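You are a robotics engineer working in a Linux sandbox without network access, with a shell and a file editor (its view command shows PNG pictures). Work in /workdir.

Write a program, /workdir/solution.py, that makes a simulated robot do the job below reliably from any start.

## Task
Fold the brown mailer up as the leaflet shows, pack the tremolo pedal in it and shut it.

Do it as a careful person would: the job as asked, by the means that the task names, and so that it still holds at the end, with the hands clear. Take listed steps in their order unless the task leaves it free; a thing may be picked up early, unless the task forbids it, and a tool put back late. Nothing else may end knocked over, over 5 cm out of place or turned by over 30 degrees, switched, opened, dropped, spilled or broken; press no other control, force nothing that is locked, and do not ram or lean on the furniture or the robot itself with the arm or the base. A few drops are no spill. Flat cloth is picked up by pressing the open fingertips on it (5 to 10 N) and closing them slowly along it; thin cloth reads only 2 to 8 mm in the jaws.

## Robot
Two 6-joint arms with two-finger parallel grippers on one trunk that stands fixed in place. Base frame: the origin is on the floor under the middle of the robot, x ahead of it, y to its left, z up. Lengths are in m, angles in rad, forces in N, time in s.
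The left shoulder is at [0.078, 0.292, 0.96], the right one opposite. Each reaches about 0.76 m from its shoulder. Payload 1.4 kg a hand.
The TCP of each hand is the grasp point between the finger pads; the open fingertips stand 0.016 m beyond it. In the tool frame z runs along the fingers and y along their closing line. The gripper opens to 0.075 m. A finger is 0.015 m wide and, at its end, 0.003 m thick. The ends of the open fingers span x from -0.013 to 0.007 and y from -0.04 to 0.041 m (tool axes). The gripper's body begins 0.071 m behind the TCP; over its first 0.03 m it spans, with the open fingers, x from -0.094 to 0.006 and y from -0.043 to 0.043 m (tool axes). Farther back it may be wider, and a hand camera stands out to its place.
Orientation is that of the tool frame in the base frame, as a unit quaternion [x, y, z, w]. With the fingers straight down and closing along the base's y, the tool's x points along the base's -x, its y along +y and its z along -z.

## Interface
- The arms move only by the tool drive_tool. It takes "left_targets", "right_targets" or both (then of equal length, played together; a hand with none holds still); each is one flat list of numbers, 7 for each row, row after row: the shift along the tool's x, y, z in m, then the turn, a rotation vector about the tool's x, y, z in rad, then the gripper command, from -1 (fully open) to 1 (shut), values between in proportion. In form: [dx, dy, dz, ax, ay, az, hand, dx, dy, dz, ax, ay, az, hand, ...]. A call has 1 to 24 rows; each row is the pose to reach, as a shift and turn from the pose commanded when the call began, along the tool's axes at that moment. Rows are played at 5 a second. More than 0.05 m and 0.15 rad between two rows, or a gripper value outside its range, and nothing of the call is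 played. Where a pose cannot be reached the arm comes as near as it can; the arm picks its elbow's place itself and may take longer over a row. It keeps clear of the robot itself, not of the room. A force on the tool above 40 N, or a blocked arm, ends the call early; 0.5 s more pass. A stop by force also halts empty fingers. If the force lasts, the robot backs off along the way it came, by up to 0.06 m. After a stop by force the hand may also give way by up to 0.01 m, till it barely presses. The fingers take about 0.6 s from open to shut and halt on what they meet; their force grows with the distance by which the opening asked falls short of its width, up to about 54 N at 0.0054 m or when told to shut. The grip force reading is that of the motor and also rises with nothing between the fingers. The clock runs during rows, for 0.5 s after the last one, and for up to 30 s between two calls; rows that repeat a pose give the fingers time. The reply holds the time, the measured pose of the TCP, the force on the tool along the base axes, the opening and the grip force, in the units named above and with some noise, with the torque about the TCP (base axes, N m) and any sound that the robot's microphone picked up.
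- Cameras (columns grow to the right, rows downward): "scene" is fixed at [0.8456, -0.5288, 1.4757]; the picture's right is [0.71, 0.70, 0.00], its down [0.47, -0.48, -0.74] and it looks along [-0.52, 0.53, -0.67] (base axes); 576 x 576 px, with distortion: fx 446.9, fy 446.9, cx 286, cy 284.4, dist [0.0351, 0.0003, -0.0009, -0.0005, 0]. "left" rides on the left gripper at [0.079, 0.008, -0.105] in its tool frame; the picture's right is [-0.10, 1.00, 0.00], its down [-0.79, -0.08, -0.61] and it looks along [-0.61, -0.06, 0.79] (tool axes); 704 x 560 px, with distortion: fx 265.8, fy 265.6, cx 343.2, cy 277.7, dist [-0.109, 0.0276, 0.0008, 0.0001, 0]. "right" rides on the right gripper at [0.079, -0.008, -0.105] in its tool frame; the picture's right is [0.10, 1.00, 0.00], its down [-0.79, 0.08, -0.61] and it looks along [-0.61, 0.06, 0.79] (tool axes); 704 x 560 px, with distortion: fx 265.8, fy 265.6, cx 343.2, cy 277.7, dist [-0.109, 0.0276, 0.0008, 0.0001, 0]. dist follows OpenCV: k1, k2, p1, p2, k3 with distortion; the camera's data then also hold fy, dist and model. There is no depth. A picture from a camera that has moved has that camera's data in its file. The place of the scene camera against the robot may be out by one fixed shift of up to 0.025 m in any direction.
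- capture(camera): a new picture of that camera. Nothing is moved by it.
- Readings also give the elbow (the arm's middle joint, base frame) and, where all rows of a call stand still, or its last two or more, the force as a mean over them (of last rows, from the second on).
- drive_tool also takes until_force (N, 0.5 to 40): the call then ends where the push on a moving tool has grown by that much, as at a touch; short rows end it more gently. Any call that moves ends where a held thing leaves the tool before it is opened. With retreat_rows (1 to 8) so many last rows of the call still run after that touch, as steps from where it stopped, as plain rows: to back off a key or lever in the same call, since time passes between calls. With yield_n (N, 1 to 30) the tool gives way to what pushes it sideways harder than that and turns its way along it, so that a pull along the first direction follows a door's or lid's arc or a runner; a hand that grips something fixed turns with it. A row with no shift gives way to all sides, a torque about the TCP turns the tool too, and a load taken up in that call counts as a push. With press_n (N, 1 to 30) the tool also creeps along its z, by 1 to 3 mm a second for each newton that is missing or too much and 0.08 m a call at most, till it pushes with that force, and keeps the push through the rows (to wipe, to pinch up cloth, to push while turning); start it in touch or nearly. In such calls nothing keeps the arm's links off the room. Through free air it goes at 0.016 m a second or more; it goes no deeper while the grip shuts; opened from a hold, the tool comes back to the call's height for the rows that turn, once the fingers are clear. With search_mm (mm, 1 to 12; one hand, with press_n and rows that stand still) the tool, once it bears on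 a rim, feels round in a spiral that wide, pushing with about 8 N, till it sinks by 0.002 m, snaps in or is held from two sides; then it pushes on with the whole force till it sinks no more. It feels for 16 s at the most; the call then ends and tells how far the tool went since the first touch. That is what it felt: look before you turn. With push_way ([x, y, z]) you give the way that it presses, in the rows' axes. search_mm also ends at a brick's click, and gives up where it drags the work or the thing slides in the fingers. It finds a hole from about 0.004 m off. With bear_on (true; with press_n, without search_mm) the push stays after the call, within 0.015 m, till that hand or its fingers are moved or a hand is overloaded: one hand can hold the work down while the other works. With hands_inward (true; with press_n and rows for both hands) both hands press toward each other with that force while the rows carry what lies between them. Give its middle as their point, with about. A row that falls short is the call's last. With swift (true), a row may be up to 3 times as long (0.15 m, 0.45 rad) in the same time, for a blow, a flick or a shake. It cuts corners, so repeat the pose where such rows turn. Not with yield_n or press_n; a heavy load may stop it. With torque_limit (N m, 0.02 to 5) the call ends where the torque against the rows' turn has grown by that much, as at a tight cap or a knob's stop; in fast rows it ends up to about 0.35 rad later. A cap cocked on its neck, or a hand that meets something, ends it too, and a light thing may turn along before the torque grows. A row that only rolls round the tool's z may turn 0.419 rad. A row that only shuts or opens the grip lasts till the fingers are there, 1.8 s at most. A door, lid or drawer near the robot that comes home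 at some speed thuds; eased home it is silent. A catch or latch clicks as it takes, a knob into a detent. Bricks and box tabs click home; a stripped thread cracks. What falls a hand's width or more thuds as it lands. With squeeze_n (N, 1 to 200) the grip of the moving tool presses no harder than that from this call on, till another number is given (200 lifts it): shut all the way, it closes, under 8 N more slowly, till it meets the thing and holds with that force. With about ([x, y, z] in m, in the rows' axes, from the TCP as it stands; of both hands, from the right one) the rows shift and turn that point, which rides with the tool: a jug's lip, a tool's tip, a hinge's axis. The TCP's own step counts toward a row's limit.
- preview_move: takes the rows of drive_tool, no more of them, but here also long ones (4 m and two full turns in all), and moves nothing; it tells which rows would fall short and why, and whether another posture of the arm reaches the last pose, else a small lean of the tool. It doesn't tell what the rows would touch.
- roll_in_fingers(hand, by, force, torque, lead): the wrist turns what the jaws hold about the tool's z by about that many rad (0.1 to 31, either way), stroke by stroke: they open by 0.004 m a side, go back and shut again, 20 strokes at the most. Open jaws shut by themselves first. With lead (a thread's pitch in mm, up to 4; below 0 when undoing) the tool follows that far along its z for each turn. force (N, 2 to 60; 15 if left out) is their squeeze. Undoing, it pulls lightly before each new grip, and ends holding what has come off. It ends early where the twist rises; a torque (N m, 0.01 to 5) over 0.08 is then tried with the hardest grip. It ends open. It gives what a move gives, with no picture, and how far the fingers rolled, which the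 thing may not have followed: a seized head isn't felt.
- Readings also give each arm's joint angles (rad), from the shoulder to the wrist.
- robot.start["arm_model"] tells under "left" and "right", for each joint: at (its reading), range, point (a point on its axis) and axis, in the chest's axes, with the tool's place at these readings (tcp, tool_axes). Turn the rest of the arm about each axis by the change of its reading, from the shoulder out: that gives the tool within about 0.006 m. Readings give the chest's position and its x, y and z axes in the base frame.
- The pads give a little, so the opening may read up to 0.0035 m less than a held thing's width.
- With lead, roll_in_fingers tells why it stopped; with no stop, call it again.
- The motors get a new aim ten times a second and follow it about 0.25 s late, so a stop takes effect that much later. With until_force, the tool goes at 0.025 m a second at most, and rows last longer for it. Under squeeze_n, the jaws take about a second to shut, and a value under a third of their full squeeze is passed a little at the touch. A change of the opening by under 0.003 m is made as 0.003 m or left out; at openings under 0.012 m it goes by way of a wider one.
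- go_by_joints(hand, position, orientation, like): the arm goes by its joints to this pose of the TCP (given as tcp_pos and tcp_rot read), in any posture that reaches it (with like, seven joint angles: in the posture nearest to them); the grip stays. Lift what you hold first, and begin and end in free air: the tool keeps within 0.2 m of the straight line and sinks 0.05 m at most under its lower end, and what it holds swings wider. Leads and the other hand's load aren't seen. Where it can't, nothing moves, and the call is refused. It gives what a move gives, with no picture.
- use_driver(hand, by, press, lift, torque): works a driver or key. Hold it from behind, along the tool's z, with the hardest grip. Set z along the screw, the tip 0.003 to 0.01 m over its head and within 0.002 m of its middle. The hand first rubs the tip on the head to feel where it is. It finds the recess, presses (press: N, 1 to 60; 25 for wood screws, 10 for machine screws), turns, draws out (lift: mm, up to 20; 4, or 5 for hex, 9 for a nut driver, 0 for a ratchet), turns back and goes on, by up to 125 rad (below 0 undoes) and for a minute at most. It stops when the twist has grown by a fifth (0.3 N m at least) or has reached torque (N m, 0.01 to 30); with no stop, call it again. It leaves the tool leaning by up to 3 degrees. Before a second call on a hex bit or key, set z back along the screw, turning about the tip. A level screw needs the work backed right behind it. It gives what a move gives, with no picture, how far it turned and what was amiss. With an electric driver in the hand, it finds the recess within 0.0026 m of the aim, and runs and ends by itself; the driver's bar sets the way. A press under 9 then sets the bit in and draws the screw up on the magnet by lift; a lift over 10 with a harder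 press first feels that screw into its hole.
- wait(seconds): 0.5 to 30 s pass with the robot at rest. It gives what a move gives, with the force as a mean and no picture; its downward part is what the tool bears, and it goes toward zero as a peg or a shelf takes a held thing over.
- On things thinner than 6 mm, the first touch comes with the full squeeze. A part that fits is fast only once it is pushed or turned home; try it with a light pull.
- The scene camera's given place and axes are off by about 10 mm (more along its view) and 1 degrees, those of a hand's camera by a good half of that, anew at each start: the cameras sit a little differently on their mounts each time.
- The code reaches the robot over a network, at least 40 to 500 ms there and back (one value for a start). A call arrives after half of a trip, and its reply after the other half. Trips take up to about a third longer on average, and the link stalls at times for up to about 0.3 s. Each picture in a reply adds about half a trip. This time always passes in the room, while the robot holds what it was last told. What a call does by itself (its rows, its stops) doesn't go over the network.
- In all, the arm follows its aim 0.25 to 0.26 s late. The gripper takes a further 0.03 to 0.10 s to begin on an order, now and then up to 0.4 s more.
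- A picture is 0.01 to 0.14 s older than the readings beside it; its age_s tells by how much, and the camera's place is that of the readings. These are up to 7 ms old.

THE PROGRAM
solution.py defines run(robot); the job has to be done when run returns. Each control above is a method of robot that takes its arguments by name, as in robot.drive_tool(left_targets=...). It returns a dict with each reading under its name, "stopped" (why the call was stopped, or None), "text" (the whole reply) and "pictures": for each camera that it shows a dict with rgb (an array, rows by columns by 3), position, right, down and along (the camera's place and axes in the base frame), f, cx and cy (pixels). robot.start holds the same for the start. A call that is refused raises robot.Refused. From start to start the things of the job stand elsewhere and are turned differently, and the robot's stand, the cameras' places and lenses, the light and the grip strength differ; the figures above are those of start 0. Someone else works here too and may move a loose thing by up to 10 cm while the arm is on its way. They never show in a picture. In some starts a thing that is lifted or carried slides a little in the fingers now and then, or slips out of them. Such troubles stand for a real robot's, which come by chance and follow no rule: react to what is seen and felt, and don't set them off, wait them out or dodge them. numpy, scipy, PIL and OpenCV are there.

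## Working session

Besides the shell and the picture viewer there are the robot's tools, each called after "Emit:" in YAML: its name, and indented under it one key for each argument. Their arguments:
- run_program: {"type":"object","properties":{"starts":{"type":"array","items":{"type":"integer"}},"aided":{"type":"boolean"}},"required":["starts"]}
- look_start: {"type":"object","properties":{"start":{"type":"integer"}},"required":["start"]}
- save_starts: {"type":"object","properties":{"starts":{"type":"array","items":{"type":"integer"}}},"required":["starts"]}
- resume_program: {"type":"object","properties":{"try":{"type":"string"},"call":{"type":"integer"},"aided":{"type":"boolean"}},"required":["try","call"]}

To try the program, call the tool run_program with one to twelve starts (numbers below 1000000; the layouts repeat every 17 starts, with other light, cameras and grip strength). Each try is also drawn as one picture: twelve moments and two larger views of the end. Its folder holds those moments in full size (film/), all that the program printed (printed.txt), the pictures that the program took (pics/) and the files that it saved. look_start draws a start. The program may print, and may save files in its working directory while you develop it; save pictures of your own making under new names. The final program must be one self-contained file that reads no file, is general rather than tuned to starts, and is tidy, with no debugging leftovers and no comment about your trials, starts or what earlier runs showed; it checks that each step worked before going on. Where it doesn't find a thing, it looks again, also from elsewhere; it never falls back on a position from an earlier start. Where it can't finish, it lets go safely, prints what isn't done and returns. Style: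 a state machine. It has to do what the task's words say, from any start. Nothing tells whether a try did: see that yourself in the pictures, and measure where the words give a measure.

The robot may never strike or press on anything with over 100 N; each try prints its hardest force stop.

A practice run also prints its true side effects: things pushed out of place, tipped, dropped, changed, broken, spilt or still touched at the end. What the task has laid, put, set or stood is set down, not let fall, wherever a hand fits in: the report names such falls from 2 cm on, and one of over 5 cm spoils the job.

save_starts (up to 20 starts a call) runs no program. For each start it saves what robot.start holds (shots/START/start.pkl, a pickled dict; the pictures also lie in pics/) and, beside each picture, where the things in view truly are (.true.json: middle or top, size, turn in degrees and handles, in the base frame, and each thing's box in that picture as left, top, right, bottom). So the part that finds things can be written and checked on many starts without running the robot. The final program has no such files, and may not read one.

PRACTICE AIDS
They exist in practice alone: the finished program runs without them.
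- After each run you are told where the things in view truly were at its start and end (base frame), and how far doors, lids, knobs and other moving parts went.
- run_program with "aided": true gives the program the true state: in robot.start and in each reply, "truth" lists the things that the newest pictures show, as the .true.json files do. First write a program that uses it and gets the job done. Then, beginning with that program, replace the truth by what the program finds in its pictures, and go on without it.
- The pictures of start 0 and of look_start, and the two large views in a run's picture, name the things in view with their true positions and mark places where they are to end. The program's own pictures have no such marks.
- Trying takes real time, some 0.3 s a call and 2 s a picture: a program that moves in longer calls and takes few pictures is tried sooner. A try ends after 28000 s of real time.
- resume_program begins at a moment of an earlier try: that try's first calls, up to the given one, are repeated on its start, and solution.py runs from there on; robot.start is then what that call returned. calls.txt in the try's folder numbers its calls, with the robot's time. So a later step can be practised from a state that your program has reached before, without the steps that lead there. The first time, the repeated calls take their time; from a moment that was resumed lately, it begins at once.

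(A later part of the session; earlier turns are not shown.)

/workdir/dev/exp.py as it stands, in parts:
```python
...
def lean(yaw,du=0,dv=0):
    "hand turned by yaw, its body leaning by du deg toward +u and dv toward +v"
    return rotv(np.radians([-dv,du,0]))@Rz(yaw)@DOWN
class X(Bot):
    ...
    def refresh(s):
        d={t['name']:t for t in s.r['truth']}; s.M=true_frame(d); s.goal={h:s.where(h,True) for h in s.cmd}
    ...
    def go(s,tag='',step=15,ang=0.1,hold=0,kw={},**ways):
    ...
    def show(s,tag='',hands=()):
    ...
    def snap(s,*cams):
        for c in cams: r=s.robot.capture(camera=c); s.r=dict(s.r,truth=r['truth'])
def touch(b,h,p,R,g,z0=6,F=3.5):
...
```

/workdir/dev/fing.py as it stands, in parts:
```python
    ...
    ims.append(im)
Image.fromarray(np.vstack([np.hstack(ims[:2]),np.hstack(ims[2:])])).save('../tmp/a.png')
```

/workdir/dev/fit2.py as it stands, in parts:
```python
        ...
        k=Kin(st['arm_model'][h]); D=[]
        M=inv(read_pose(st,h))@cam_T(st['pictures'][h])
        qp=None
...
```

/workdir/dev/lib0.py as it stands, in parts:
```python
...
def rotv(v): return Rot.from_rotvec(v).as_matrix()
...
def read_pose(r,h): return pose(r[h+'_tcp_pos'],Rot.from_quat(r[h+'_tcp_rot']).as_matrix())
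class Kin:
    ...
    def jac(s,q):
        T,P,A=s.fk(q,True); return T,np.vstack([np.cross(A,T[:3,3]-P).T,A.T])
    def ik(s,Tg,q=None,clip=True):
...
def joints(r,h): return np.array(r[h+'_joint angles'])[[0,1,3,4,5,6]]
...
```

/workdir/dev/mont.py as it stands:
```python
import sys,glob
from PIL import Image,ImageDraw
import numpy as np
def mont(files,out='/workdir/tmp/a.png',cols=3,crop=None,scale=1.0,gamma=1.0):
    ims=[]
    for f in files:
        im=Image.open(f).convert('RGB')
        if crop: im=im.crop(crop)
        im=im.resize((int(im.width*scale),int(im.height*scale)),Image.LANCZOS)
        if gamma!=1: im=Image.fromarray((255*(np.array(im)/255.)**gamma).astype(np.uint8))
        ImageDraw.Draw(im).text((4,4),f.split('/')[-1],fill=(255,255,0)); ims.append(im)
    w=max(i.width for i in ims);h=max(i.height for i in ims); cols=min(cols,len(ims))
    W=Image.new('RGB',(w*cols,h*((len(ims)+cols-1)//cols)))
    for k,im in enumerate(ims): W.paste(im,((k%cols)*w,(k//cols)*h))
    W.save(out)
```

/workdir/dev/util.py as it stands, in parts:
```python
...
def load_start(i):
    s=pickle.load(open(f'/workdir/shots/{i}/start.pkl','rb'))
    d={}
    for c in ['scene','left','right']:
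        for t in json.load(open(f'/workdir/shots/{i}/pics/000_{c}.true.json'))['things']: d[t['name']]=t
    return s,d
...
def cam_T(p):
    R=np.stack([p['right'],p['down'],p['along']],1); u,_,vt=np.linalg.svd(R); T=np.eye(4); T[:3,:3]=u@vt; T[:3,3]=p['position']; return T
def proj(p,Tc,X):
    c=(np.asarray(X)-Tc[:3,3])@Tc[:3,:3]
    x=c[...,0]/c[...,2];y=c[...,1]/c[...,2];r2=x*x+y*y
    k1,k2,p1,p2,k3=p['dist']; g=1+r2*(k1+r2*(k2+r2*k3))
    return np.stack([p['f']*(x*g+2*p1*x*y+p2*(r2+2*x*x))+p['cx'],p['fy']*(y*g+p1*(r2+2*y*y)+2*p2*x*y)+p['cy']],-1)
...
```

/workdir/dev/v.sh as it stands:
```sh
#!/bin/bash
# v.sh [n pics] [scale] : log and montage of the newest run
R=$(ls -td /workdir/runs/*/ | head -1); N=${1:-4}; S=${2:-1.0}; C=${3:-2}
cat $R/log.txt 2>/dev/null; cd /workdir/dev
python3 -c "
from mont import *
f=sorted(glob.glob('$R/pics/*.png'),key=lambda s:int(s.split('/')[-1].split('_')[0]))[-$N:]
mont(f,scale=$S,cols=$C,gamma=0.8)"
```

Emit:
resume_program:
  try: "008_start15"
  call: 12
  aided: true

```text
start 15: the program ran to its end; ended at 67 s after 47 calls; force stops 0; side effects: pedal box is still touched; picture: runs/010_start15/film.png
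truly, at the start (base frame, m): brown mailer middle [0.38, 0.055, 0.741], turned -80.0 degrees; tremolo pedal middle [0.605, -0.161, 0.756], turned 73.0 degrees; brown mailer inside top [0.384, 0.055, 0.743], turned -80.0 degrees; brown mailer left front ear middle [0.29, 0.141, 0.741], turned to -0.0 degrees (shut 90.0, open 0.0); brown mailer left outer wall middle [0.361, 0.166, 0.741], turned to -0.0 degrees (shut 90.0, open 0.0); brown mailer front wall middle [0.306, 0.042, 0.741], turned to 0.0 degrees (shut 90.0, open 0.0); brown mailer right front ear middle [0.324, -0.056, 0.741], turned to -0.0 degrees (shut 90.0, open 0.0); brown mailer left wall top middle [0.355, 0.198, 0.741], turned to -0.0 degrees (shut 90.0, open 0.0); brown mailer right inner wall middle [0.41, -0.119, 0.741], turned to -0.0 degrees (shut 90.0, open 0.0); brown mailer right wall top middle [0.404, -0.088, 0.741], turned to -0.0 degrees (shut 90.0, open 0.0); brown mailer right outer wall middle [0.399, -0.056, 0.741], turned to -0.0 degrees (shut 90.0, open 0.0); brown mailer left inner wall middle [0.35, 0.229, 0.741], turned to -0.0 degrees (shut 90.0, open 0.0); brown mailer left back ear middle [0.436, 0.166, 0.741], turned to 0.0 degrees (shut 90.0, open 0.0); brown mailer back wall middle [0.454, 0.068, 0.741], turned to -0.0 degrees (shut 90.0, open 0.0); brown mailer right back ear middle [0.469, -0.031, 0.741], turned to 0.0 degrees (shut 90.0, open 0.0); brown mailer left lid wing middle [0.511, 0.172, 0.741], turned to 0.0 degrees (shut 90.0, open 0.0)
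truly, at the end (base frame, m): brown mailer middle [0.38, 0.053, 0.741], turned -80.0 degrees; tremolo pedal middle [0.605, -0.161, 0.756], turned 73.0 degrees; brown mailer inside top [0.384, 0.053, 0.743], turned -80.0 degrees; brown mailer back wall middle [0.454, 0.065, 0.741], turned to 0.0 degrees (shut 90.0, open 0.0); brown mailer front wall middle [0.306, 0.04, 0.742], turned to 0.0 degrees (shut 90.0, open 0.0); brown mailer right front ear middle [0.324, -0.059, 0.742], turned to 0.7 degrees (shut 90.0, open 0.0); brown mailer left outer wall middle [0.361, 0.163, 0.742], turned to 0.0 degrees (shut 90.0, open 0.0); brown mailer right wall top middle [0.404, -0.09, 0.742], turned to 0.7 degrees (shut 90.0, open 0.0); brown mailer right inner wall middle [0.41, -0.121, 0.742], turned to 0.9 degrees (shut 90.0, open 0.0); brown mailer right outer wall middle [0.399, -0.058, 0.741], turned to 0.0 degrees (shut 90.0, open 0.0); brown mailer left back ear middle [0.436, 0.164, 0.742], turned to 0.0 degrees (shut 90.0, open 0.0); brown mailer left front ear middle [0.29, 0.138, 0.742], turned to 0.0 degrees (shut 90.0, open 0.0); brown mailer left wall top middle [0.355, 0.195, 0.742], turned to -0.0 degrees (shut 90.0, open 0.0); brown mailer right back ear middle [0.47, -0.033, 0.742], turned to 0.5 degrees (shut 90.0, open 0.0); brown mailer left inner wall middle [0.35, 0.226, 0.742], turned to -0.0 degrees (shut 90.0, open 0.0); brown mailer lid middle [0.527, 0.078, 0.742], turned to -0.0 degrees (shut 90.0, open 0.0)
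truly, parts that move: brown mailer left front ear turns from 90 (shut) to 0 (open) degrees: -0 at the start, -0 to -0 on the way, 0 at the end; brown mailer left outer wall turns from 90 (shut) to 0 (open) degrees: -0 at the start, -0 to -0 on the way, 0 at the end; brown mailer front wall turns from 90 (shut) to 0 (open) degrees: 0 at the start, 0 to 0 on the way, 0 at the end; brown mailer right front ear turns from 90 (shut) to 0 (open) degrees: -0 at the start, -0 to 0.7 on the way, 0.7 at the end; brown mailer left wall top turns from 90 (shut) to 0 (open) degrees: -0 at the start, -0 to -0 on the way, -0 at the end; brown mailer right inner wall turns from 90 (shut) to 0 (open) degrees: -0 at the start, -0 to 3.1 on the way, 0.9 at the end; brown mailer right wall top turns from 90 (shut) to 0 (open) degrees: -0 at the start, -0 to 3.5 on the way, 0.7 at the end; brown mailer right outer wall turns from 90 (shut) to 0 (open) degrees: -0 at the start, -0 to 4.6 on the way, 0 at the end
```

```bash
cd /workdir/dev; ./v.sh 4 0.8 | grep -v '^pre\|^app'
```

```text
t box(0 -1 0 y0 t0) R[25.0, -178.9, 10.3] F[0, 0, 1] w60 
t box(0 -1 0 y0 t0) R[24.9, -178.6, 8.2] F[-2, -1, 0] w60 
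t box(0 -1 0 y0 t0) R[25.3, -178.7, 6.3] F[-1, 1, 1] w60 
t box(0 -1 0 y0 t0) R[25.3, -178.8, 5.5] F[0, 0, 4] w60 
t box(0 -1 0 y0 t0) R[25.0, -178.5, 5.1] F[1, 0, 8] w60 
in box(0 -1 0 y0 t0) R[24.5, -173.1, 4.9] F[-3, -3, 4] w60 
up box(0 -1 0 y0 t0) R[24.9, -172.5, 12.3] F[0, -2, -1] w60 ro2
up box(0 -1 0 y0 t0) R[24.8, -170.8, 22.9] F[0, -4, -2] w60 ri3 ro5 rt4
out box(0 -1 0 y0 t0) R[24.8, -190.5, 61.9] F[1, 1, -1] w60 
t box(0 -1 0 y0 t0) R[67.9, -99.9, 14.8] F[-1, 0, 0] w60 
t box(0 -1 0 y0 t0) R[68.1, -100.8, 13.0] F[0, 0, 0] w60 
t box(0 -1 0 y0 t0) R[68.1, -100.6, 11.5] F[0, 0, 0] w60 
t box(0 -1 0 y0 t0) R[68.0, -100.7, 11.0] F[0, 0, 3] w60 
in box(0 -1 0 y0 t0) R[67.0, -92.6, 10.9] F[-2, -2, 4] w60 
up box(0 -1 0 y0 t0) R[67.4, -91.1, 18.4] F[2, 0, -1] w60 
up box(0 -1 0 y0 t0) R[67.9, -86.9, 27.6] F[-1, -1, -1] w60 
out box(0 -2 0 y0 t0) R[68.7, -109.6, 67.0] F[0, 0, -1] w60 
LIMIT right [0.4  1.44 0.17 1.44 1.29 0.32]
LIMIT right [0.41 1.44 0.19 1.43 1.34 0.32]
LIMIT right [0.42 1.45 0.2  1.42 1.39 0.33]
LIMIT right [0.42 1.45 0.22 1.4  1.43 0.33]
LIMIT right [0.43 1.45 0.24 1.38 1.48 0.34]
LIMIT right [0.43 1.46 0.25 1.31 1.48 0.34]
LIMIT right [0.43 1.48 0.27 1.31 1.48 0.34]
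LIMIT right [0.43 1.47 0.29 1.32 1.48 0.33]
t box(0 -2 0 y0 t0) R[109.6, -140.2, -1.7] F[2, 0, 3] w0 
LIMIT right [0.43 1.47 0.3  1.31 1.48 0.33]
t box(0 -2 0 y0 t0) R[108.5, -140.1, -2.0] F[2, 1, 7] w0 
LIMIT right [0.43 1.46 0.32 1.3  1.48 0.33]
t box(0 -2 0 y0 t0) R[107.2, -140.3, -2.6] F[1, 0, 7] w0 
LIMIT right [0.43 1.46 0.34 1.29 1.48 0.33]
t box(0 -2 0 y0 t0) R[105.7, -140.3, -2.9] F[3, 1, 9] w0 
LIMIT right [0.43 1.45 0.36 1.28 1.48 0.33]
t box(0 -2 0 y0 t0) R[105.5, -140.4, -3.4] F[-1, 0, 8] w0 
LIMIT right [0.43 1.44 0.37 1.27 1.48 0.34]
LIMIT right [0.44 1.43 0.39 1.26 1.48 0.35]
LIMIT right [0.45 1.42 0.41 1.26 1.48 0.35]
in box(0 -2 0 y0 t0) R[105.5, -137.8, -3.2] F[-1, -3, 6] w0 
LIMIT right [0.45 1.4  0.42 1.27 1.48 0.35]
up box(0 -2 0 y0 t0) R[98.3, -134.8, 0.1] F[2, 1, 0] w0 
LIMIT right [0.45 1.37 0.44 1.28 1.48 0.36]
up box(0 -2 0 y0 t0) R[96.4, -132.8, 8.5] F[-2, 0, 0] w0 
LIMIT right [0.43 1.36 0.46 1.27 1.48 0.34]
LIMIT right [0.41 1.35 0.47 1.26 1.48 0.32]
LIMIT right [0.41 1.32 0.49 1.28 1.48 0.32]
LIMIT right [0.41 1.29 0.51 1.29 1.48 0.32]
LIMIT right [0.41 1.26 0.53 1.3  1.48 0.32]
out box(0 -2 0 y0 t0) R[97.0, -152.8, 42.6] F[-1, 0, 0] w0 
LIMIT right [0.41 1.25 0.54 1.29 1.48 0.41]
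LIMIT right [0.41 1.24 0.56 1.29 1.48 0.51]
LIMIT right [0.41 1.23 0.58 1.28 1.49 0.61]
t box(0 -2 0 y0 t0) R[-69.4, -132.5, 2.2] F[0, 0, 0] w0 
t box(0 -2 0 y0 t0) R[-68.6, -131.8, -0.1] F[0, 0, 0] w0 
t box(0 -2 0 y0 t0) R[-68.6, -132.0, -1.6] F[0, 0, 5] w0 
t box(0 -2 0 y0 t0) R[-68.6, -131.9, -2.2] F[-1, -2, 8] w0 
t box(0 -2 0 y0 t0) R[-69.4, -131.1, -2.6] F[-2, -3, 14] w0 
in box(0 -2 0 y0 t0) R[-69.9, -129.4, -2.5] F[-1, -7, 13] w0 
up box(0 -2 0 y0 t0) R[-68.5, -124.5, 6.4] F[0, 0, -1] w0 
up box(0 -2 0 y0 t0) R[-67.9, -120.3, 16.2] F[1, 0, -1] w0 
out box(0 -2 0 y0 t0) R[-67.6, -143.0, 54.6] F[0, -1, -1] w0 
```

View /workdir/tmp/a.png

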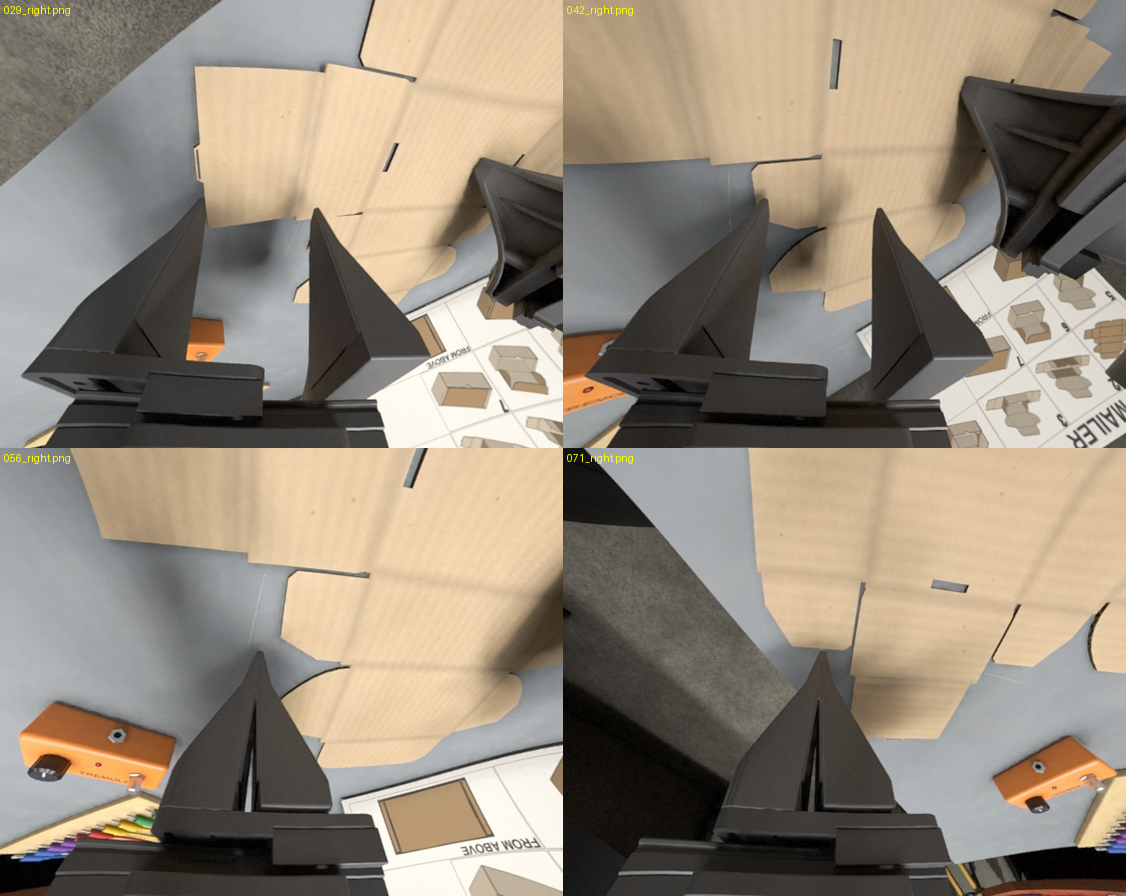

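```bash
cd /workdir/dev; python3 - <<'E'
from util import *
ims=[]
res=0.0028
xs=np.arange(1.0,-0.1,-res); ys=np.arange(0.65,-0.55,-res)
Xg,Yg=np.meshgrid(xs,ys,indexing='ij'); P=np.stack([Xg,Yg,Xg*0+0.74],-1)
for i in range(17):
    s,d=load_start(i); p=s['pictures']['scene']
    px=proj(p,cam_T(p),P).astype(np.float32); im=cv2.remap(p['rgb'],px[...,0],px[...,1],cv2.INTER_LINEAR)
    im=(255*(im/255.)**0.7).astype(np.uint8)
    f=lambda x,y:(int((0.65-y)/res),int((1.0-x)/res))
    for sy in (0.3,-0.3):
        cv2.circle(im,f(0.06,sy),4,(255,0,0),-1); cv2.circle(im,f(0.06,sy),int(0.5/res),(255,0,0),1)
    cv2.circle(im,f(0.3,0),3,(0,0,255),-1)
    cv2.putText(im,str(i),(5,25),0,0.9,(255,255,0),2); ims.append(im)
ims+= [ims[0]*0]*3
Image.fromarray(np.vstack([np.hstack(ims[k:k+5]) for k in range(0,20,5)])).save('../tmp/a.png')
E
```

```text
(no output)
```

View /workdir/tmp/a.png

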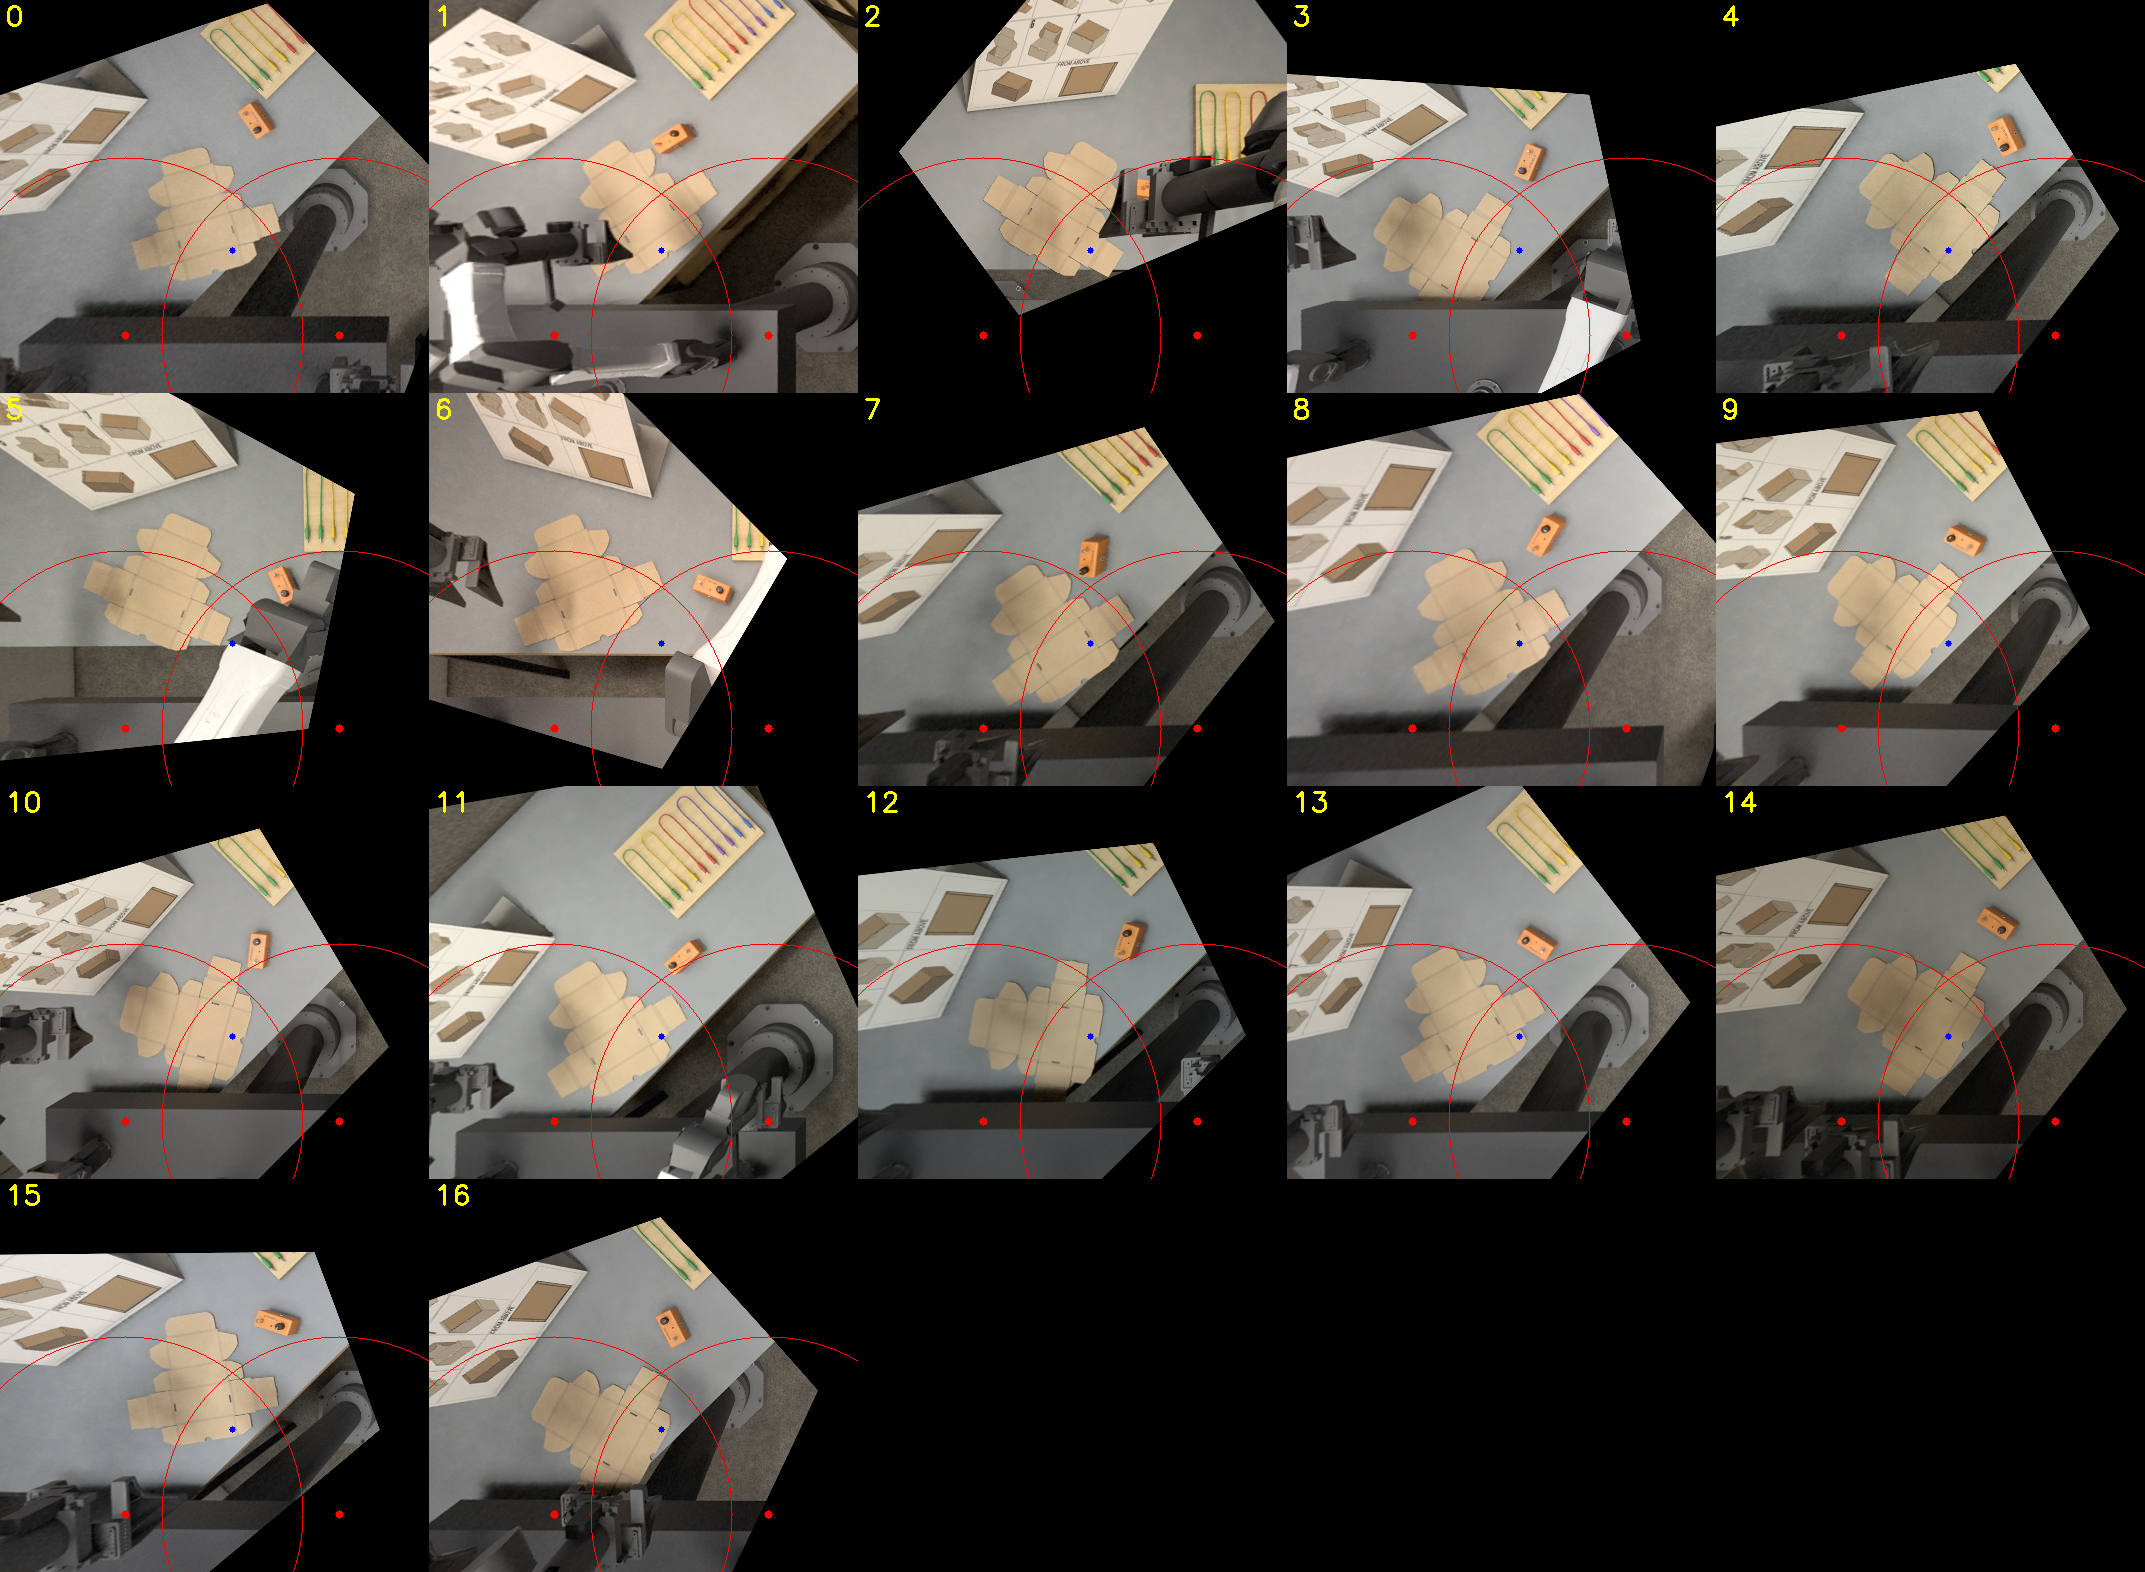

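```bash
cd /workdir/dev; cat > ../solution.py <<'E'
import sys; sys.path.insert(0,'/workdir/dev')
from exp import *
def run(robot):
    b=X(robot); b.refresh()
    b.go('l',left=[([0,20,20],lean(0,0,25),1),([30,40,20],),([30,40,-6],)],right=[([-20,-150,80],lean(45,0,-20),-0.6)])
    b.refresh()
    R=rotv([0,np.radians(-20),0])@lean(90,0,-5); w=60; g=1-2*w/75
    sg=np.sign(R[0,1]); o=R@np.array([0,-sg*w/2,0]); up=-R[:,2]
    H=np.array([-46.4,-40,1.4]); L=58
    p=np.array([-108,-40,0])-o
    b.go('app',right=[(p+[0,0,50],R,g)]); b.snap('right')
    z=touch(b,'right',p,R,g); dz=z-p[2]; print(dz,file=b.f)
    def P(th,pre,s):
        t=np.radians(th); d=np.array([-np.cos(t),0,np.sin(t)])
        return H+(L-pre)*d-s*up-o+[0,0,dz-1.4]
    b.go('in',right=[(P(0,9,0.5),)],step=4,hold=1)
    for th in (10,20,30): b.go('up%d'%th,right=[(P(th,9-th/8,0),)],step=4)
    b.snap('right')
    for th in (40,50,60): b.go('up%d'%th,right=[(P(th,3,(th-30)/3),)],step=4)
    b.go('rel',right=[(P(60,3,10)+[-20,0,0],)],hold=2)
    for th in (75,90,105,120):
        b.go('up%d'%th,right=[(P(th,0,12),)],step=6,hold=1)
        b.go('rel',right=[(P(60,3,10)+[-10,0,0],)],hold=2)
    b.snap('right')
    for t in (2,10,30): b.r=robot.wait(seconds=t); b.show('wait')
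E
```

```text
(no output)
```

Emit:
resume_program:
  try: "008_start15"
  call: 4
  aided: true

```text
start 15: the program ran to its end; ended at 88 s after 30 calls; force stops 0; side effects: pedal box is still touched; picture: runs/011_start15/film.png
truly, at the start (base frame, m): brown mailer middle [0.38, 0.055, 0.741], turned -80.0 degrees; tremolo pedal middle [0.605, -0.161, 0.756], turned 73.0 degrees; brown mailer inside top [0.384, 0.055, 0.743], turned -80.0 degrees; brown mailer left front ear middle [0.29, 0.141, 0.741], turned to -0.0 degrees (shut 90.0, open 0.0); brown mailer left outer wall middle [0.361, 0.166, 0.741], turned to -0.0 degrees (shut 90.0, open 0.0); brown mailer front wall middle [0.306, 0.042, 0.741], turned to 0.0 degrees (shut 90.0, open 0.0); brown mailer right front ear middle [0.324, -0.056, 0.741], turned to -0.0 degrees (shut 90.0, open 0.0); brown mailer left wall top middle [0.355, 0.198, 0.741], turned to -0.0 degrees (shut 90.0, open 0.0); brown mailer right inner wall middle [0.41, -0.119, 0.741], turned to -0.0 degrees (shut 90.0, open 0.0); brown mailer right wall top middle [0.404, -0.088, 0.741], turned to -0.0 degrees (shut 90.0, open 0.0); brown mailer right outer wall middle [0.399, -0.056, 0.741], turned to -0.0 degrees (shut 90.0, open 0.0); brown mailer left inner wall middle [0.35, 0.229, 0.741], turned to -0.0 degrees (shut 90.0, open 0.0); brown mailer left back ear middle [0.436, 0.166, 0.741], turned to 0.0 degrees (shut 90.0, open 0.0); brown mailer back wall middle [0.454, 0.068, 0.741], turned to -0.0 degrees (shut 90.0, open 0.0); brown mailer right back ear middle [0.469, -0.031, 0.741], turned to 0.0 degrees (shut 90.0, open 0.0); brown mailer left lid wing middle [0.511, 0.172, 0.741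], turned to 0.0 degrees (shut 90.0, open 0.0)
truly, at the end (base frame, m): brown mailer middle [0.38, 0.052, 0.741], turned -80.0 degrees; tremolo pedal middle [0.605, -0.161, 0.756], turned 73.0 degrees; brown mailer inside top [0.384, 0.052, 0.743], turned -80.0 degrees; brown mailer back wall middle [0.455, 0.065, 0.741], turned to 0.0 degrees (shut 90.0, open 0.0); brown mailer left back ear middle [0.436, 0.163, 0.742], turned to 0.0 degrees (shut 90.0, open 0.0); brown mailer front wall middle [0.306, 0.039, 0.742], turned to 0.7 degrees (shut 90.0, open 0.0); brown mailer left outer wall middle [0.361, 0.162, 0.742], turned to 0.0 degrees (shut 90.0, open 0.0); brown mailer right front ear middle [0.325, -0.06, 0.742], turned to -0.0 degrees (shut 90.0, open 0.0); brown mailer left wall top middle [0.355, 0.194, 0.742], turned to -0.0 degrees (shut 90.0, open 0.0); brown mailer right outer wall middle [0.4, -0.059, 0.742], turned to 0.0 degrees (shut 90.0, open 0.0); brown mailer left front ear middle [0.29, 0.137, 0.742], turned to 0.0 degrees (shut 90.0, open 0.0); brown mailer left lid wing middle [0.511, 0.169, 0.742], turned to 0.0 degrees (shut 90.0, open 0.0); brown mailer lid middle [0.527, 0.078, 0.742], turned to -0.0 degrees (shut 90.0, open 0.0); brown mailer left inner wall middle [0.35, 0.225, 0.742], turned to -0.0 degrees (shut 90.0, open 0.0); brown mailer right wall top middle [0.405, -0.091, 0.742], turned to -0.0 degrees (shut 90.0, open 0.0); brown mailer right back ear middle [0.47, -0.034, 0.742], turned to 0.0 degrees (shut 90.0, open 0.0)
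truly, parts that move: brown mailer left front ear turns from 90 (shut) to 0 (open) degrees: -0 at the start, -0 to -0 on the way, 0 at the end; brown mailer left outer wall turns from 90 (shut) to 0 (open) degrees: -0 at the start, -0 to -0 on the way, 0 at the end; brown mailer front wall turns from 90 (shut) to 0 (open) degrees: 0 at the start, 0 to 0.8 on the way, 0.7 at the end; brown mailer right front ear turns from 90 (shut) to 0 (open) degrees: -0 at the start, -0 to -0 on the way, -0 at the end; brown mailer left wall top turns from 90 (shut) to 0 (open) degrees: -0 at the start, -0 to -0 on the way, -0 at the end; brown mailer right inner wall turns from 90 (shut) to 0 (open) degrees: -0 at the start, -0 to -0 on the way, -0 at the end; brown mailer right wall top turns from 90 (shut) to 0 (open) degrees: -0 at the start, -0 to -0 on the way, -0 at the end; brown mailer right outer wall turns from 90 (shut) to 0 (open) degrees: -0 at the start, -0 to -0 on the way, 0 at the end
```

```bash
cd /workdir/dev; ./v.sh 3 0.8 3 | grep -v '^pre\|^app'
```

```text
l box(0 0 0 y0 t0) L[28.4, 38.8, 1.3] F[0, 7, 14] w0 R[-20.5, -149.5, 77.9] F[1, -1, 0] w60 
t box(0 -1 0 y0 t0) R[-80.1, -38.4, 13.6] F[0, 0, 0] w60 
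t box(0 -1 0 y0 t0) R[-80.3, -38.0, 12.0] F[0, -1, 1] w60 
t box(0 -1 0 y0 t0) R[-80.1, -38.7, 9.8] F[0, -1, 2] w60 
t box(0 -1 0 y0 t0) R[-80.3, -38.7, 9.5] F[-3, 0, 5] w60 
t box(0 -1 0 y0 t0) R[-80.2, -39.5, 9.2] F[-3, 1, 11] w60 
-1.0566698489963837
in box(0 -1 0 y0 t0) R[-78.2, -40.1, 7.7] F[-9, 0, 13] w60 
up10 box(0 -1 0 y0 t0) R[-74.3, -41.0, 12.7] F[-1, -1, 0] w60 
up20 box(0 -1 0 y0 t0) R[-66.9, -37.8, 24.3] F[0, 0, 0] w60 
up30 box(0 -1 0 y0 t0) R[-64.0, -38.7, 33.0] F[0, -1, -1] w60 
up40 box(0 -1 0 y0 t0) R[-58.7, -38.8, 39.0] F[1, 1, -1] w60 
up50 box(0 -1 0 y0 t0) R[-50.1, -38.3, 45.4] F[-1, -2, 0] w60 
up60 box(0 -1 0 y0 t0) R[-41.7, -37.4, 47.6] F[-1, -1, 1] w60 
rel box(0 -1 0 y0 t0) R[-63.0, -38.5, 45.4] F[0, -1, 0] w60 
up75 box(0 -2 0 y0 t0) R[-27.7, -38.2, 54.3] F[-1, 0, 1] w60 
rel box(0 -2 0 y0 t0) R[-52.4, -40.0, 45.2] F[1, 0, -1] w60 
up90 box(0 -2 0 y0 t0) R[-12.7, -38.0, 56.1] F[-1, 0, 0] w60 
rel box(0 -2 0 y0 t0) R[-52.4, -38.3, 45.4] F[1, 0, 0] w60 
up105 box(0 -2 0 y0 t0) R[3.0, -38.0, 53.6] F[-2, -1, 1] w60 
rel box(0 -2 0 y0 t0) R[-52.2, -39.7, 45.9] F[1, 2, -1] w60 
up120 box(0 -2 0 y0 t0) R[16.5, -37.8, 49.4] F[-1, -1, 1] w60 
rel box(0 -2 0 y0 t0) R[-53.2, -40.3, 45.4] F[2, 0, 0] w60 
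wait box(0 -2 0 y0 t0) 
wait box(-1 -3 0 y0 t0) 
wait box(-1 -3 0 y0 t0) 
```

View /workdir/tmp/a.png

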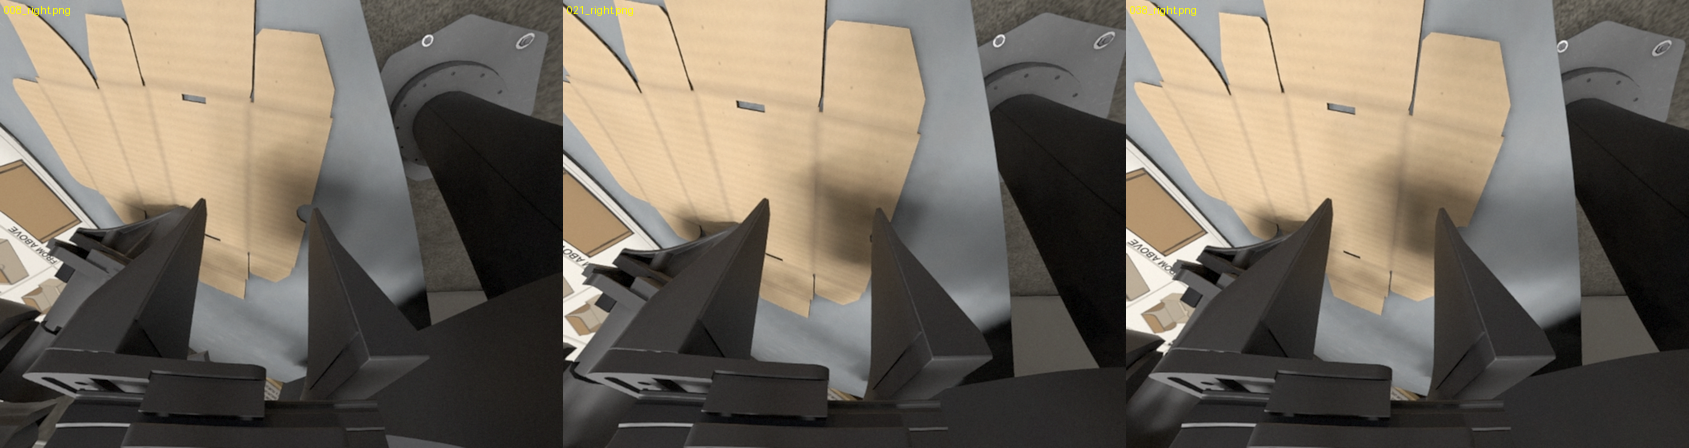

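```bash
cd /workdir/dev; cat > ../solution.py <<'E'
import sys; sys.path.insert(0,'/workdir/dev')
from exp import *
def run(robot):
    b=X(robot); b.refresh(); D=[]
    b.go('l',left=[([0,180,80],lean(0,0,0),1)])
    for R in (lean(0,0,0),lean(80,-15,-20)):
        p=np.array([-20,-60,0.])
        b.go('a',right=[(p+[0,0,30],R,1),(p+[0,0,-8],)])
        for d in ([0,0,-12],[10,0,-12],[25,0,-12],[0,0,-12],[-25,0,-12],[0,0,-12],[0,20,-12],[0,0,-12],[0,-20,-12],[0,0,-5],[0,0,0],[0,0,5]):
            b.go('p',right=[(p+d,)],hold=3); D.append((b.cmd['right'].copy(),{k:v for k,v in b.r.items() if k!='pictures'}))
        b.go('a',right=[(p+[0,0,30],)])
    pickle.dump(D,open('log.pkl','wb'))
E
```

```text
(no output)
```

Emit:
resume_program:
  try: "008_start15"
  call: 4
  aided: true

```text
start 15: the program ran to its end; ended at 53 s after 29 calls; force stops 3, the hardest at 45 N; side effects: none; picture: runs/012_start15/film.png
truly, at the start (base frame, m): brown mailer middle [0.38, 0.055, 0.741], turned -80.0 degrees; tremolo pedal middle [0.605, -0.161, 0.756], turned 73.0 degrees; brown mailer inside top [0.384, 0.055, 0.743], turned -80.0 degrees; brown mailer left front ear middle [0.29, 0.141, 0.741], turned to -0.0 degrees (shut 90.0, open 0.0); brown mailer left outer wall middle [0.361, 0.166, 0.741], turned to -0.0 degrees (shut 90.0, open 0.0); brown mailer front wall middle [0.306, 0.042, 0.741], turned to 0.0 degrees (shut 90.0, open 0.0); brown mailer right front ear middle [0.324, -0.056, 0.741], turned to -0.0 degrees (shut 90.0, open 0.0); brown mailer left wall top middle [0.355, 0.198, 0.741], turned to -0.0 degrees (shut 90.0, open 0.0); brown mailer right inner wall middle [0.41, -0.119, 0.741], turned to -0.0 degrees (shut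 90.0, open 0.0); brown mailer right wall top middle [0.404, -0.088, 0.741], turned to -0.0 degrees (shut 90.0, open 0.0); brown mailer right outer wall middle [0.399, -0.056, 0.741], turned to -0.0 degrees (shut 90.0, open 0.0); brown mailer left inner wall middle [0.35, 0.229, 0.741], turned to -0.0 degrees (shut 90.0, open 0.0); brown mailer left back ear middle [0.436, 0.166, 0.741], turned to 0.0 degrees (shut 90.0, open 0.0); brown mailer back wall middle [0.454, 0.068, 0.741], turned to -0.0 degrees (shut 90.0, open 0.0); brown mailer right back ear middle [0.469, -0.031, 0.741], turned to 0.0 degrees (shut 90.0, open 0.0); brown mailer left lid wing middle [0.511, 0.172, 0.741], turned to 0.0 degrees (shut 90.0, open 0.0)
truly, at the end (base frame, m): brown mailer middle [0.38, 0.055, 0.742], turned -80.0 degrees; tremolo pedal middle [0.605, -0.161, 0.756], turned 73.0 degrees; brown mailer inside top [0.384, 0.056, 0.743], turned -80.0 degrees; brown mailer right outer wall middle [0.398, -0.055, 0.742], turned to 0.2 degrees (shut 90.0, open 0.0); brown mailer right front ear middle [0.323, -0.055, 0.742], turned to 0.1 degrees (shut 90.0, open 0.0); brown mailer right wall top middle [0.404, -0.087, 0.742], turned to -0.0 degrees (shut 90.0, open 0.0); brown mailer front wall middle [0.306, 0.043, 0.742], turned to 0.2 degrees (shut 90.0, open 0.0); brown mailer left inner wall middle [0.35, 0.229, 0.742], turned to -0.0 degrees (shut 90.0, open 0.0); brown mailer left wall top middle [0.355, 0.198, 0.742], turned to -0.0 degrees (shut 90.0, open 0.0); brown mailer right back ear middle [0.469, -0.031, 0.742], turned to 0.0 degrees (shut 90.0, open 0.0); brown mailer left outer wall middle [0.361, 0.166, 0.742], turned to 0.2 degrees (shut 90.0, open 0.0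); brown mailer right inner wall middle [0.409, -0.118, 0.742], turned to -0.0 degrees (shut 90.0, open 0.0); brown mailer back wall middle [0.454, 0.068, 0.742], turned to 0.0 degrees (shut 90.0, open 0.0); brown mailer left back ear middle [0.436, 0.166, 0.742], turned to -0.0 degrees (shut 90.0, open 0.0); brown mailer left front ear middle [0.29, 0.142, 0.742], turned to 0.0 degrees (shut 90.0, open 0.0); brown mailer right lid wing middle [0.542, -0.011, 0.742], turned to 0.0 degrees (shut 90.0, open 0.0)
truly, parts that move: brown mailer left front ear turns from 90 (shut) to 0 (open) degrees: -0 at the start, -0 to -0 on the way, 0 at the end; brown mailer left outer wall turns from 90 (shut) to 0 (open) degrees: -0 at the start, -0 to 0.2 on the way, 0.2 at the end; brown mailer front wall turns from 90 (shut) to 0 (open) degrees: 0 at the start, 0 to 0.2 on the way, 0.2 at the end; brown mailer right front ear turns from 90 (shut) to 0 (open) degrees: -0 at the start, -0 to 0.1 on the way, 0.1 at the end; brown mailer left wall top turns from 90 (shut) to 0 (open) degrees: -0 at the start, -0 to -0 on the way, -0 at the end; brown mailer right inner wall turns from 90 (shut) to 0 (open) degrees: -0 at the start, -0 to -0 on the way, -0 at the end; brown mailer right wall top turns from 90 (shut) to 0 (open) degrees: -0 at the start, -0 to -0 on the way, -0 at the end; brown mailer right outer wall turns from 90 (shut) to 0 (open) degrees: -0 at the start, -0 to 0.2 on the way, 0.2 at the end
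STOP stopped in row 2 (right hand): the force on the tool passed its limit at 45 N (the readings are from after the stop); the commanded pose is now the measured one
STOP stopped in row 3 (right hand): the force on the tool passed its limit at 41 N (the readings are from after the stop); the commanded pose is now the measured one
STOP stopped in row 3 (right hand): the force on the tool passed its limit at 42 N (the readings are from after the stop); the commanded pose is now the measured one
```

```bash
cd /workdir/dev; python3 - <<'E'
from lib0 import *
import glob,os
np.set_printoptions(precision=2,suppress=True,linewidth=200)
D=pickle.load(open(sorted(glob.glob('../runs/*/log.pkl'))[-1],'rb'))
st,_=pickle.load(open('../runs/004_start15/log.pkl','rb')); k=Kin(st['arm_model']['right'])
A=[];B=[]
for T,r in D:
    q=k.ik(read_pose(r,'right'),joints(r,'right'),False)[0]; qc=k.ik(T,q,False)[0]; _,J=k.jac(q)
    F=r.get('right_mean force',r['right_wrist_force']); tau=-J.T@np.r_[F,r['right_moment']]
    A.append(qc-q);B.append(tau); print(np.degrees(qc-q),tau,np.array(F))
A=np.array(A);B=np.array(B)
for j in range(6):
    c=np.polyfit(A[:,j],B[:,j],1); print(j,c,np.std(B[:,j]-np.polyval(c,A[:,j])))
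E
```

```text
[ 0.1   0.96  0.64 -1.8   0.86  0.32] [ 0.44  7.14  3.32 -0.62  0.29  0.03] [ 0.53 -0.96 17.69]
[-0.07  1.06  0.06 -2.96  1.38 -0.07] [ 0.04  6.16  2.37 -1.03  0.36  0.  ] [-1.42 -1.35 15.98]
[-0.24  0.57  0.33 -5.68  2.8  -0.26] [-1.22  4.28  0.82 -1.68  0.84 -0.01] [-5.02 -0.77 12.63]
[ 0.14  0.72  0.99 -2.14  1.32  0.36] [ 1.09  7.97  4.15 -0.23  0.14 -0.05] [ 2.58 -0.81 18.79]
[ 0.52  0.7   1.62  0.82 -1.22  0.91] [ 2.21  9.34  5.36  0.25 -0.38  0.06] [ 5.41 -1.95 21.95]
[ 0.01  0.64  1.11 -2.28  0.82  0.24] [ 0.36  7.84  3.69 -0.64  0.34  0.03] [ 0.59 -0.68 19.29]
[ 0.48  0.96  0.43 -3.75 -2.26  1.16] [ 2.33  7.5   3.06 -1.18 -0.6   0.25] [ 2.61 -5.   19.22]
[ 0.03  0.82  0.78 -1.9   0.93  0.36] [ 0.36  8.49  4.5  -0.2   0.39 -0.01] [ 1.98  0.65 19.97]
[-0.14  0.62  1.11 -0.27  4.62 -0.82] [-1.19  7.92  4.63  0.28  1.16 -0.24] [ 0.55  4.29 18.04]
[ 0.18  0.31  0.48 -0.87  1.2   0.17] [ 0.15  2.4   0.69 -0.59  0.1   0.05] [-1.09 -1.53  6.67]
[ 0.1  -0.21  0.48 -0.33  1.04  0.2 ] [-0.1   0.49 -0.13 -0.38  0.09  0.02] [-1.24 -0.83  1.84]
[ 0.06 -0.67  0.6  -0.02  0.63  0.17] [ 0.09 -0.2  -0.04  0.06 -0.02  0.01] [ 0.38  0.04 -0.56]
[-0.14  1.25  0.59 -2.5  -0.46 -0.62] [-0.32  9.75  2.5  -0.69 -0.07 -0.13] [-8.98 -7.38 31.09]
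[-0.29  1.5   0.46 -4.28  0.25 -1.21] [-0.95 10.67  2.42 -1.17  0.29 -0.23] [-11.34  -7.62  34.33]
[0. 0. 0. 0. 0. 0.] [-0.25  4.44  1.55 -0.22  0.07 -0.03] [-3.1 -2.2 13.4]
[0. 0. 0. 0. 0. 0.] [-0.06 12.68  3.99 -0.82  0.11 -0.2 ] [-9.29 -8.63 38.5 ]
[ 0.2   0.67  0.51  2.38 -2.52  1.38] [ 0.72 10.16  4.44  0.66 -0.57  0.13] [-3.26 -5.48 29.27]
[-0.18  1.03  0.48 -2.37 -0.33 -0.53] [-0.43 11.92  3.76 -0.81  0.18 -0.23] [-8.8  -6.84 36.47]
[0. 0. 0. 0. 0. 0.] [-0.56  6.11  2.85  0.16  0.15 -0.02] [-2.8 -0.9 17. ]
[-0.07  1.13  0.12 -1.9   0.01 -0.1 ] [-0.4  11.7   4.23 -0.55 -0.   -0.11] [-7.04 -5.4  34.71]
[-0.24  0.63  0.62  0.26  3.98 -1.36] [-1.45 10.62  4.41  0.12  0.91 -0.24] [-7.05 -1.8  30.68]
[-0.02  0.7   0.07 -0.82  0.82 -0.  ] [-0.07  9.62  3.48 -0.46 -0.   -0.07] [-5.53 -5.18 28.46]
[-0.1   0.11  0.1  -0.24  0.7   0.01] [ 0.14  6.53  2.51 -0.23 -0.07 -0.04] [-3.12 -3.49 19.1 ]
[-0.09 -0.46 -0.04  0.58  0.7   0.02] [-0.06  3.05  1.06 -0.18  0.01 -0.03] [-1.97 -1.72  9.06]
0 [241.67  -0.01] 0.3529119774040892
1 [248.26   5.  ] 2.5201779280055705
2 [90.55  2.14] 1.3756338559225016
3 [15.1  -0.09] 0.2487968796147523
4 [13.56  0.  ] 0.1453950638288903
5 [ 9.68 -0.05] 0.05780112826712679
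```

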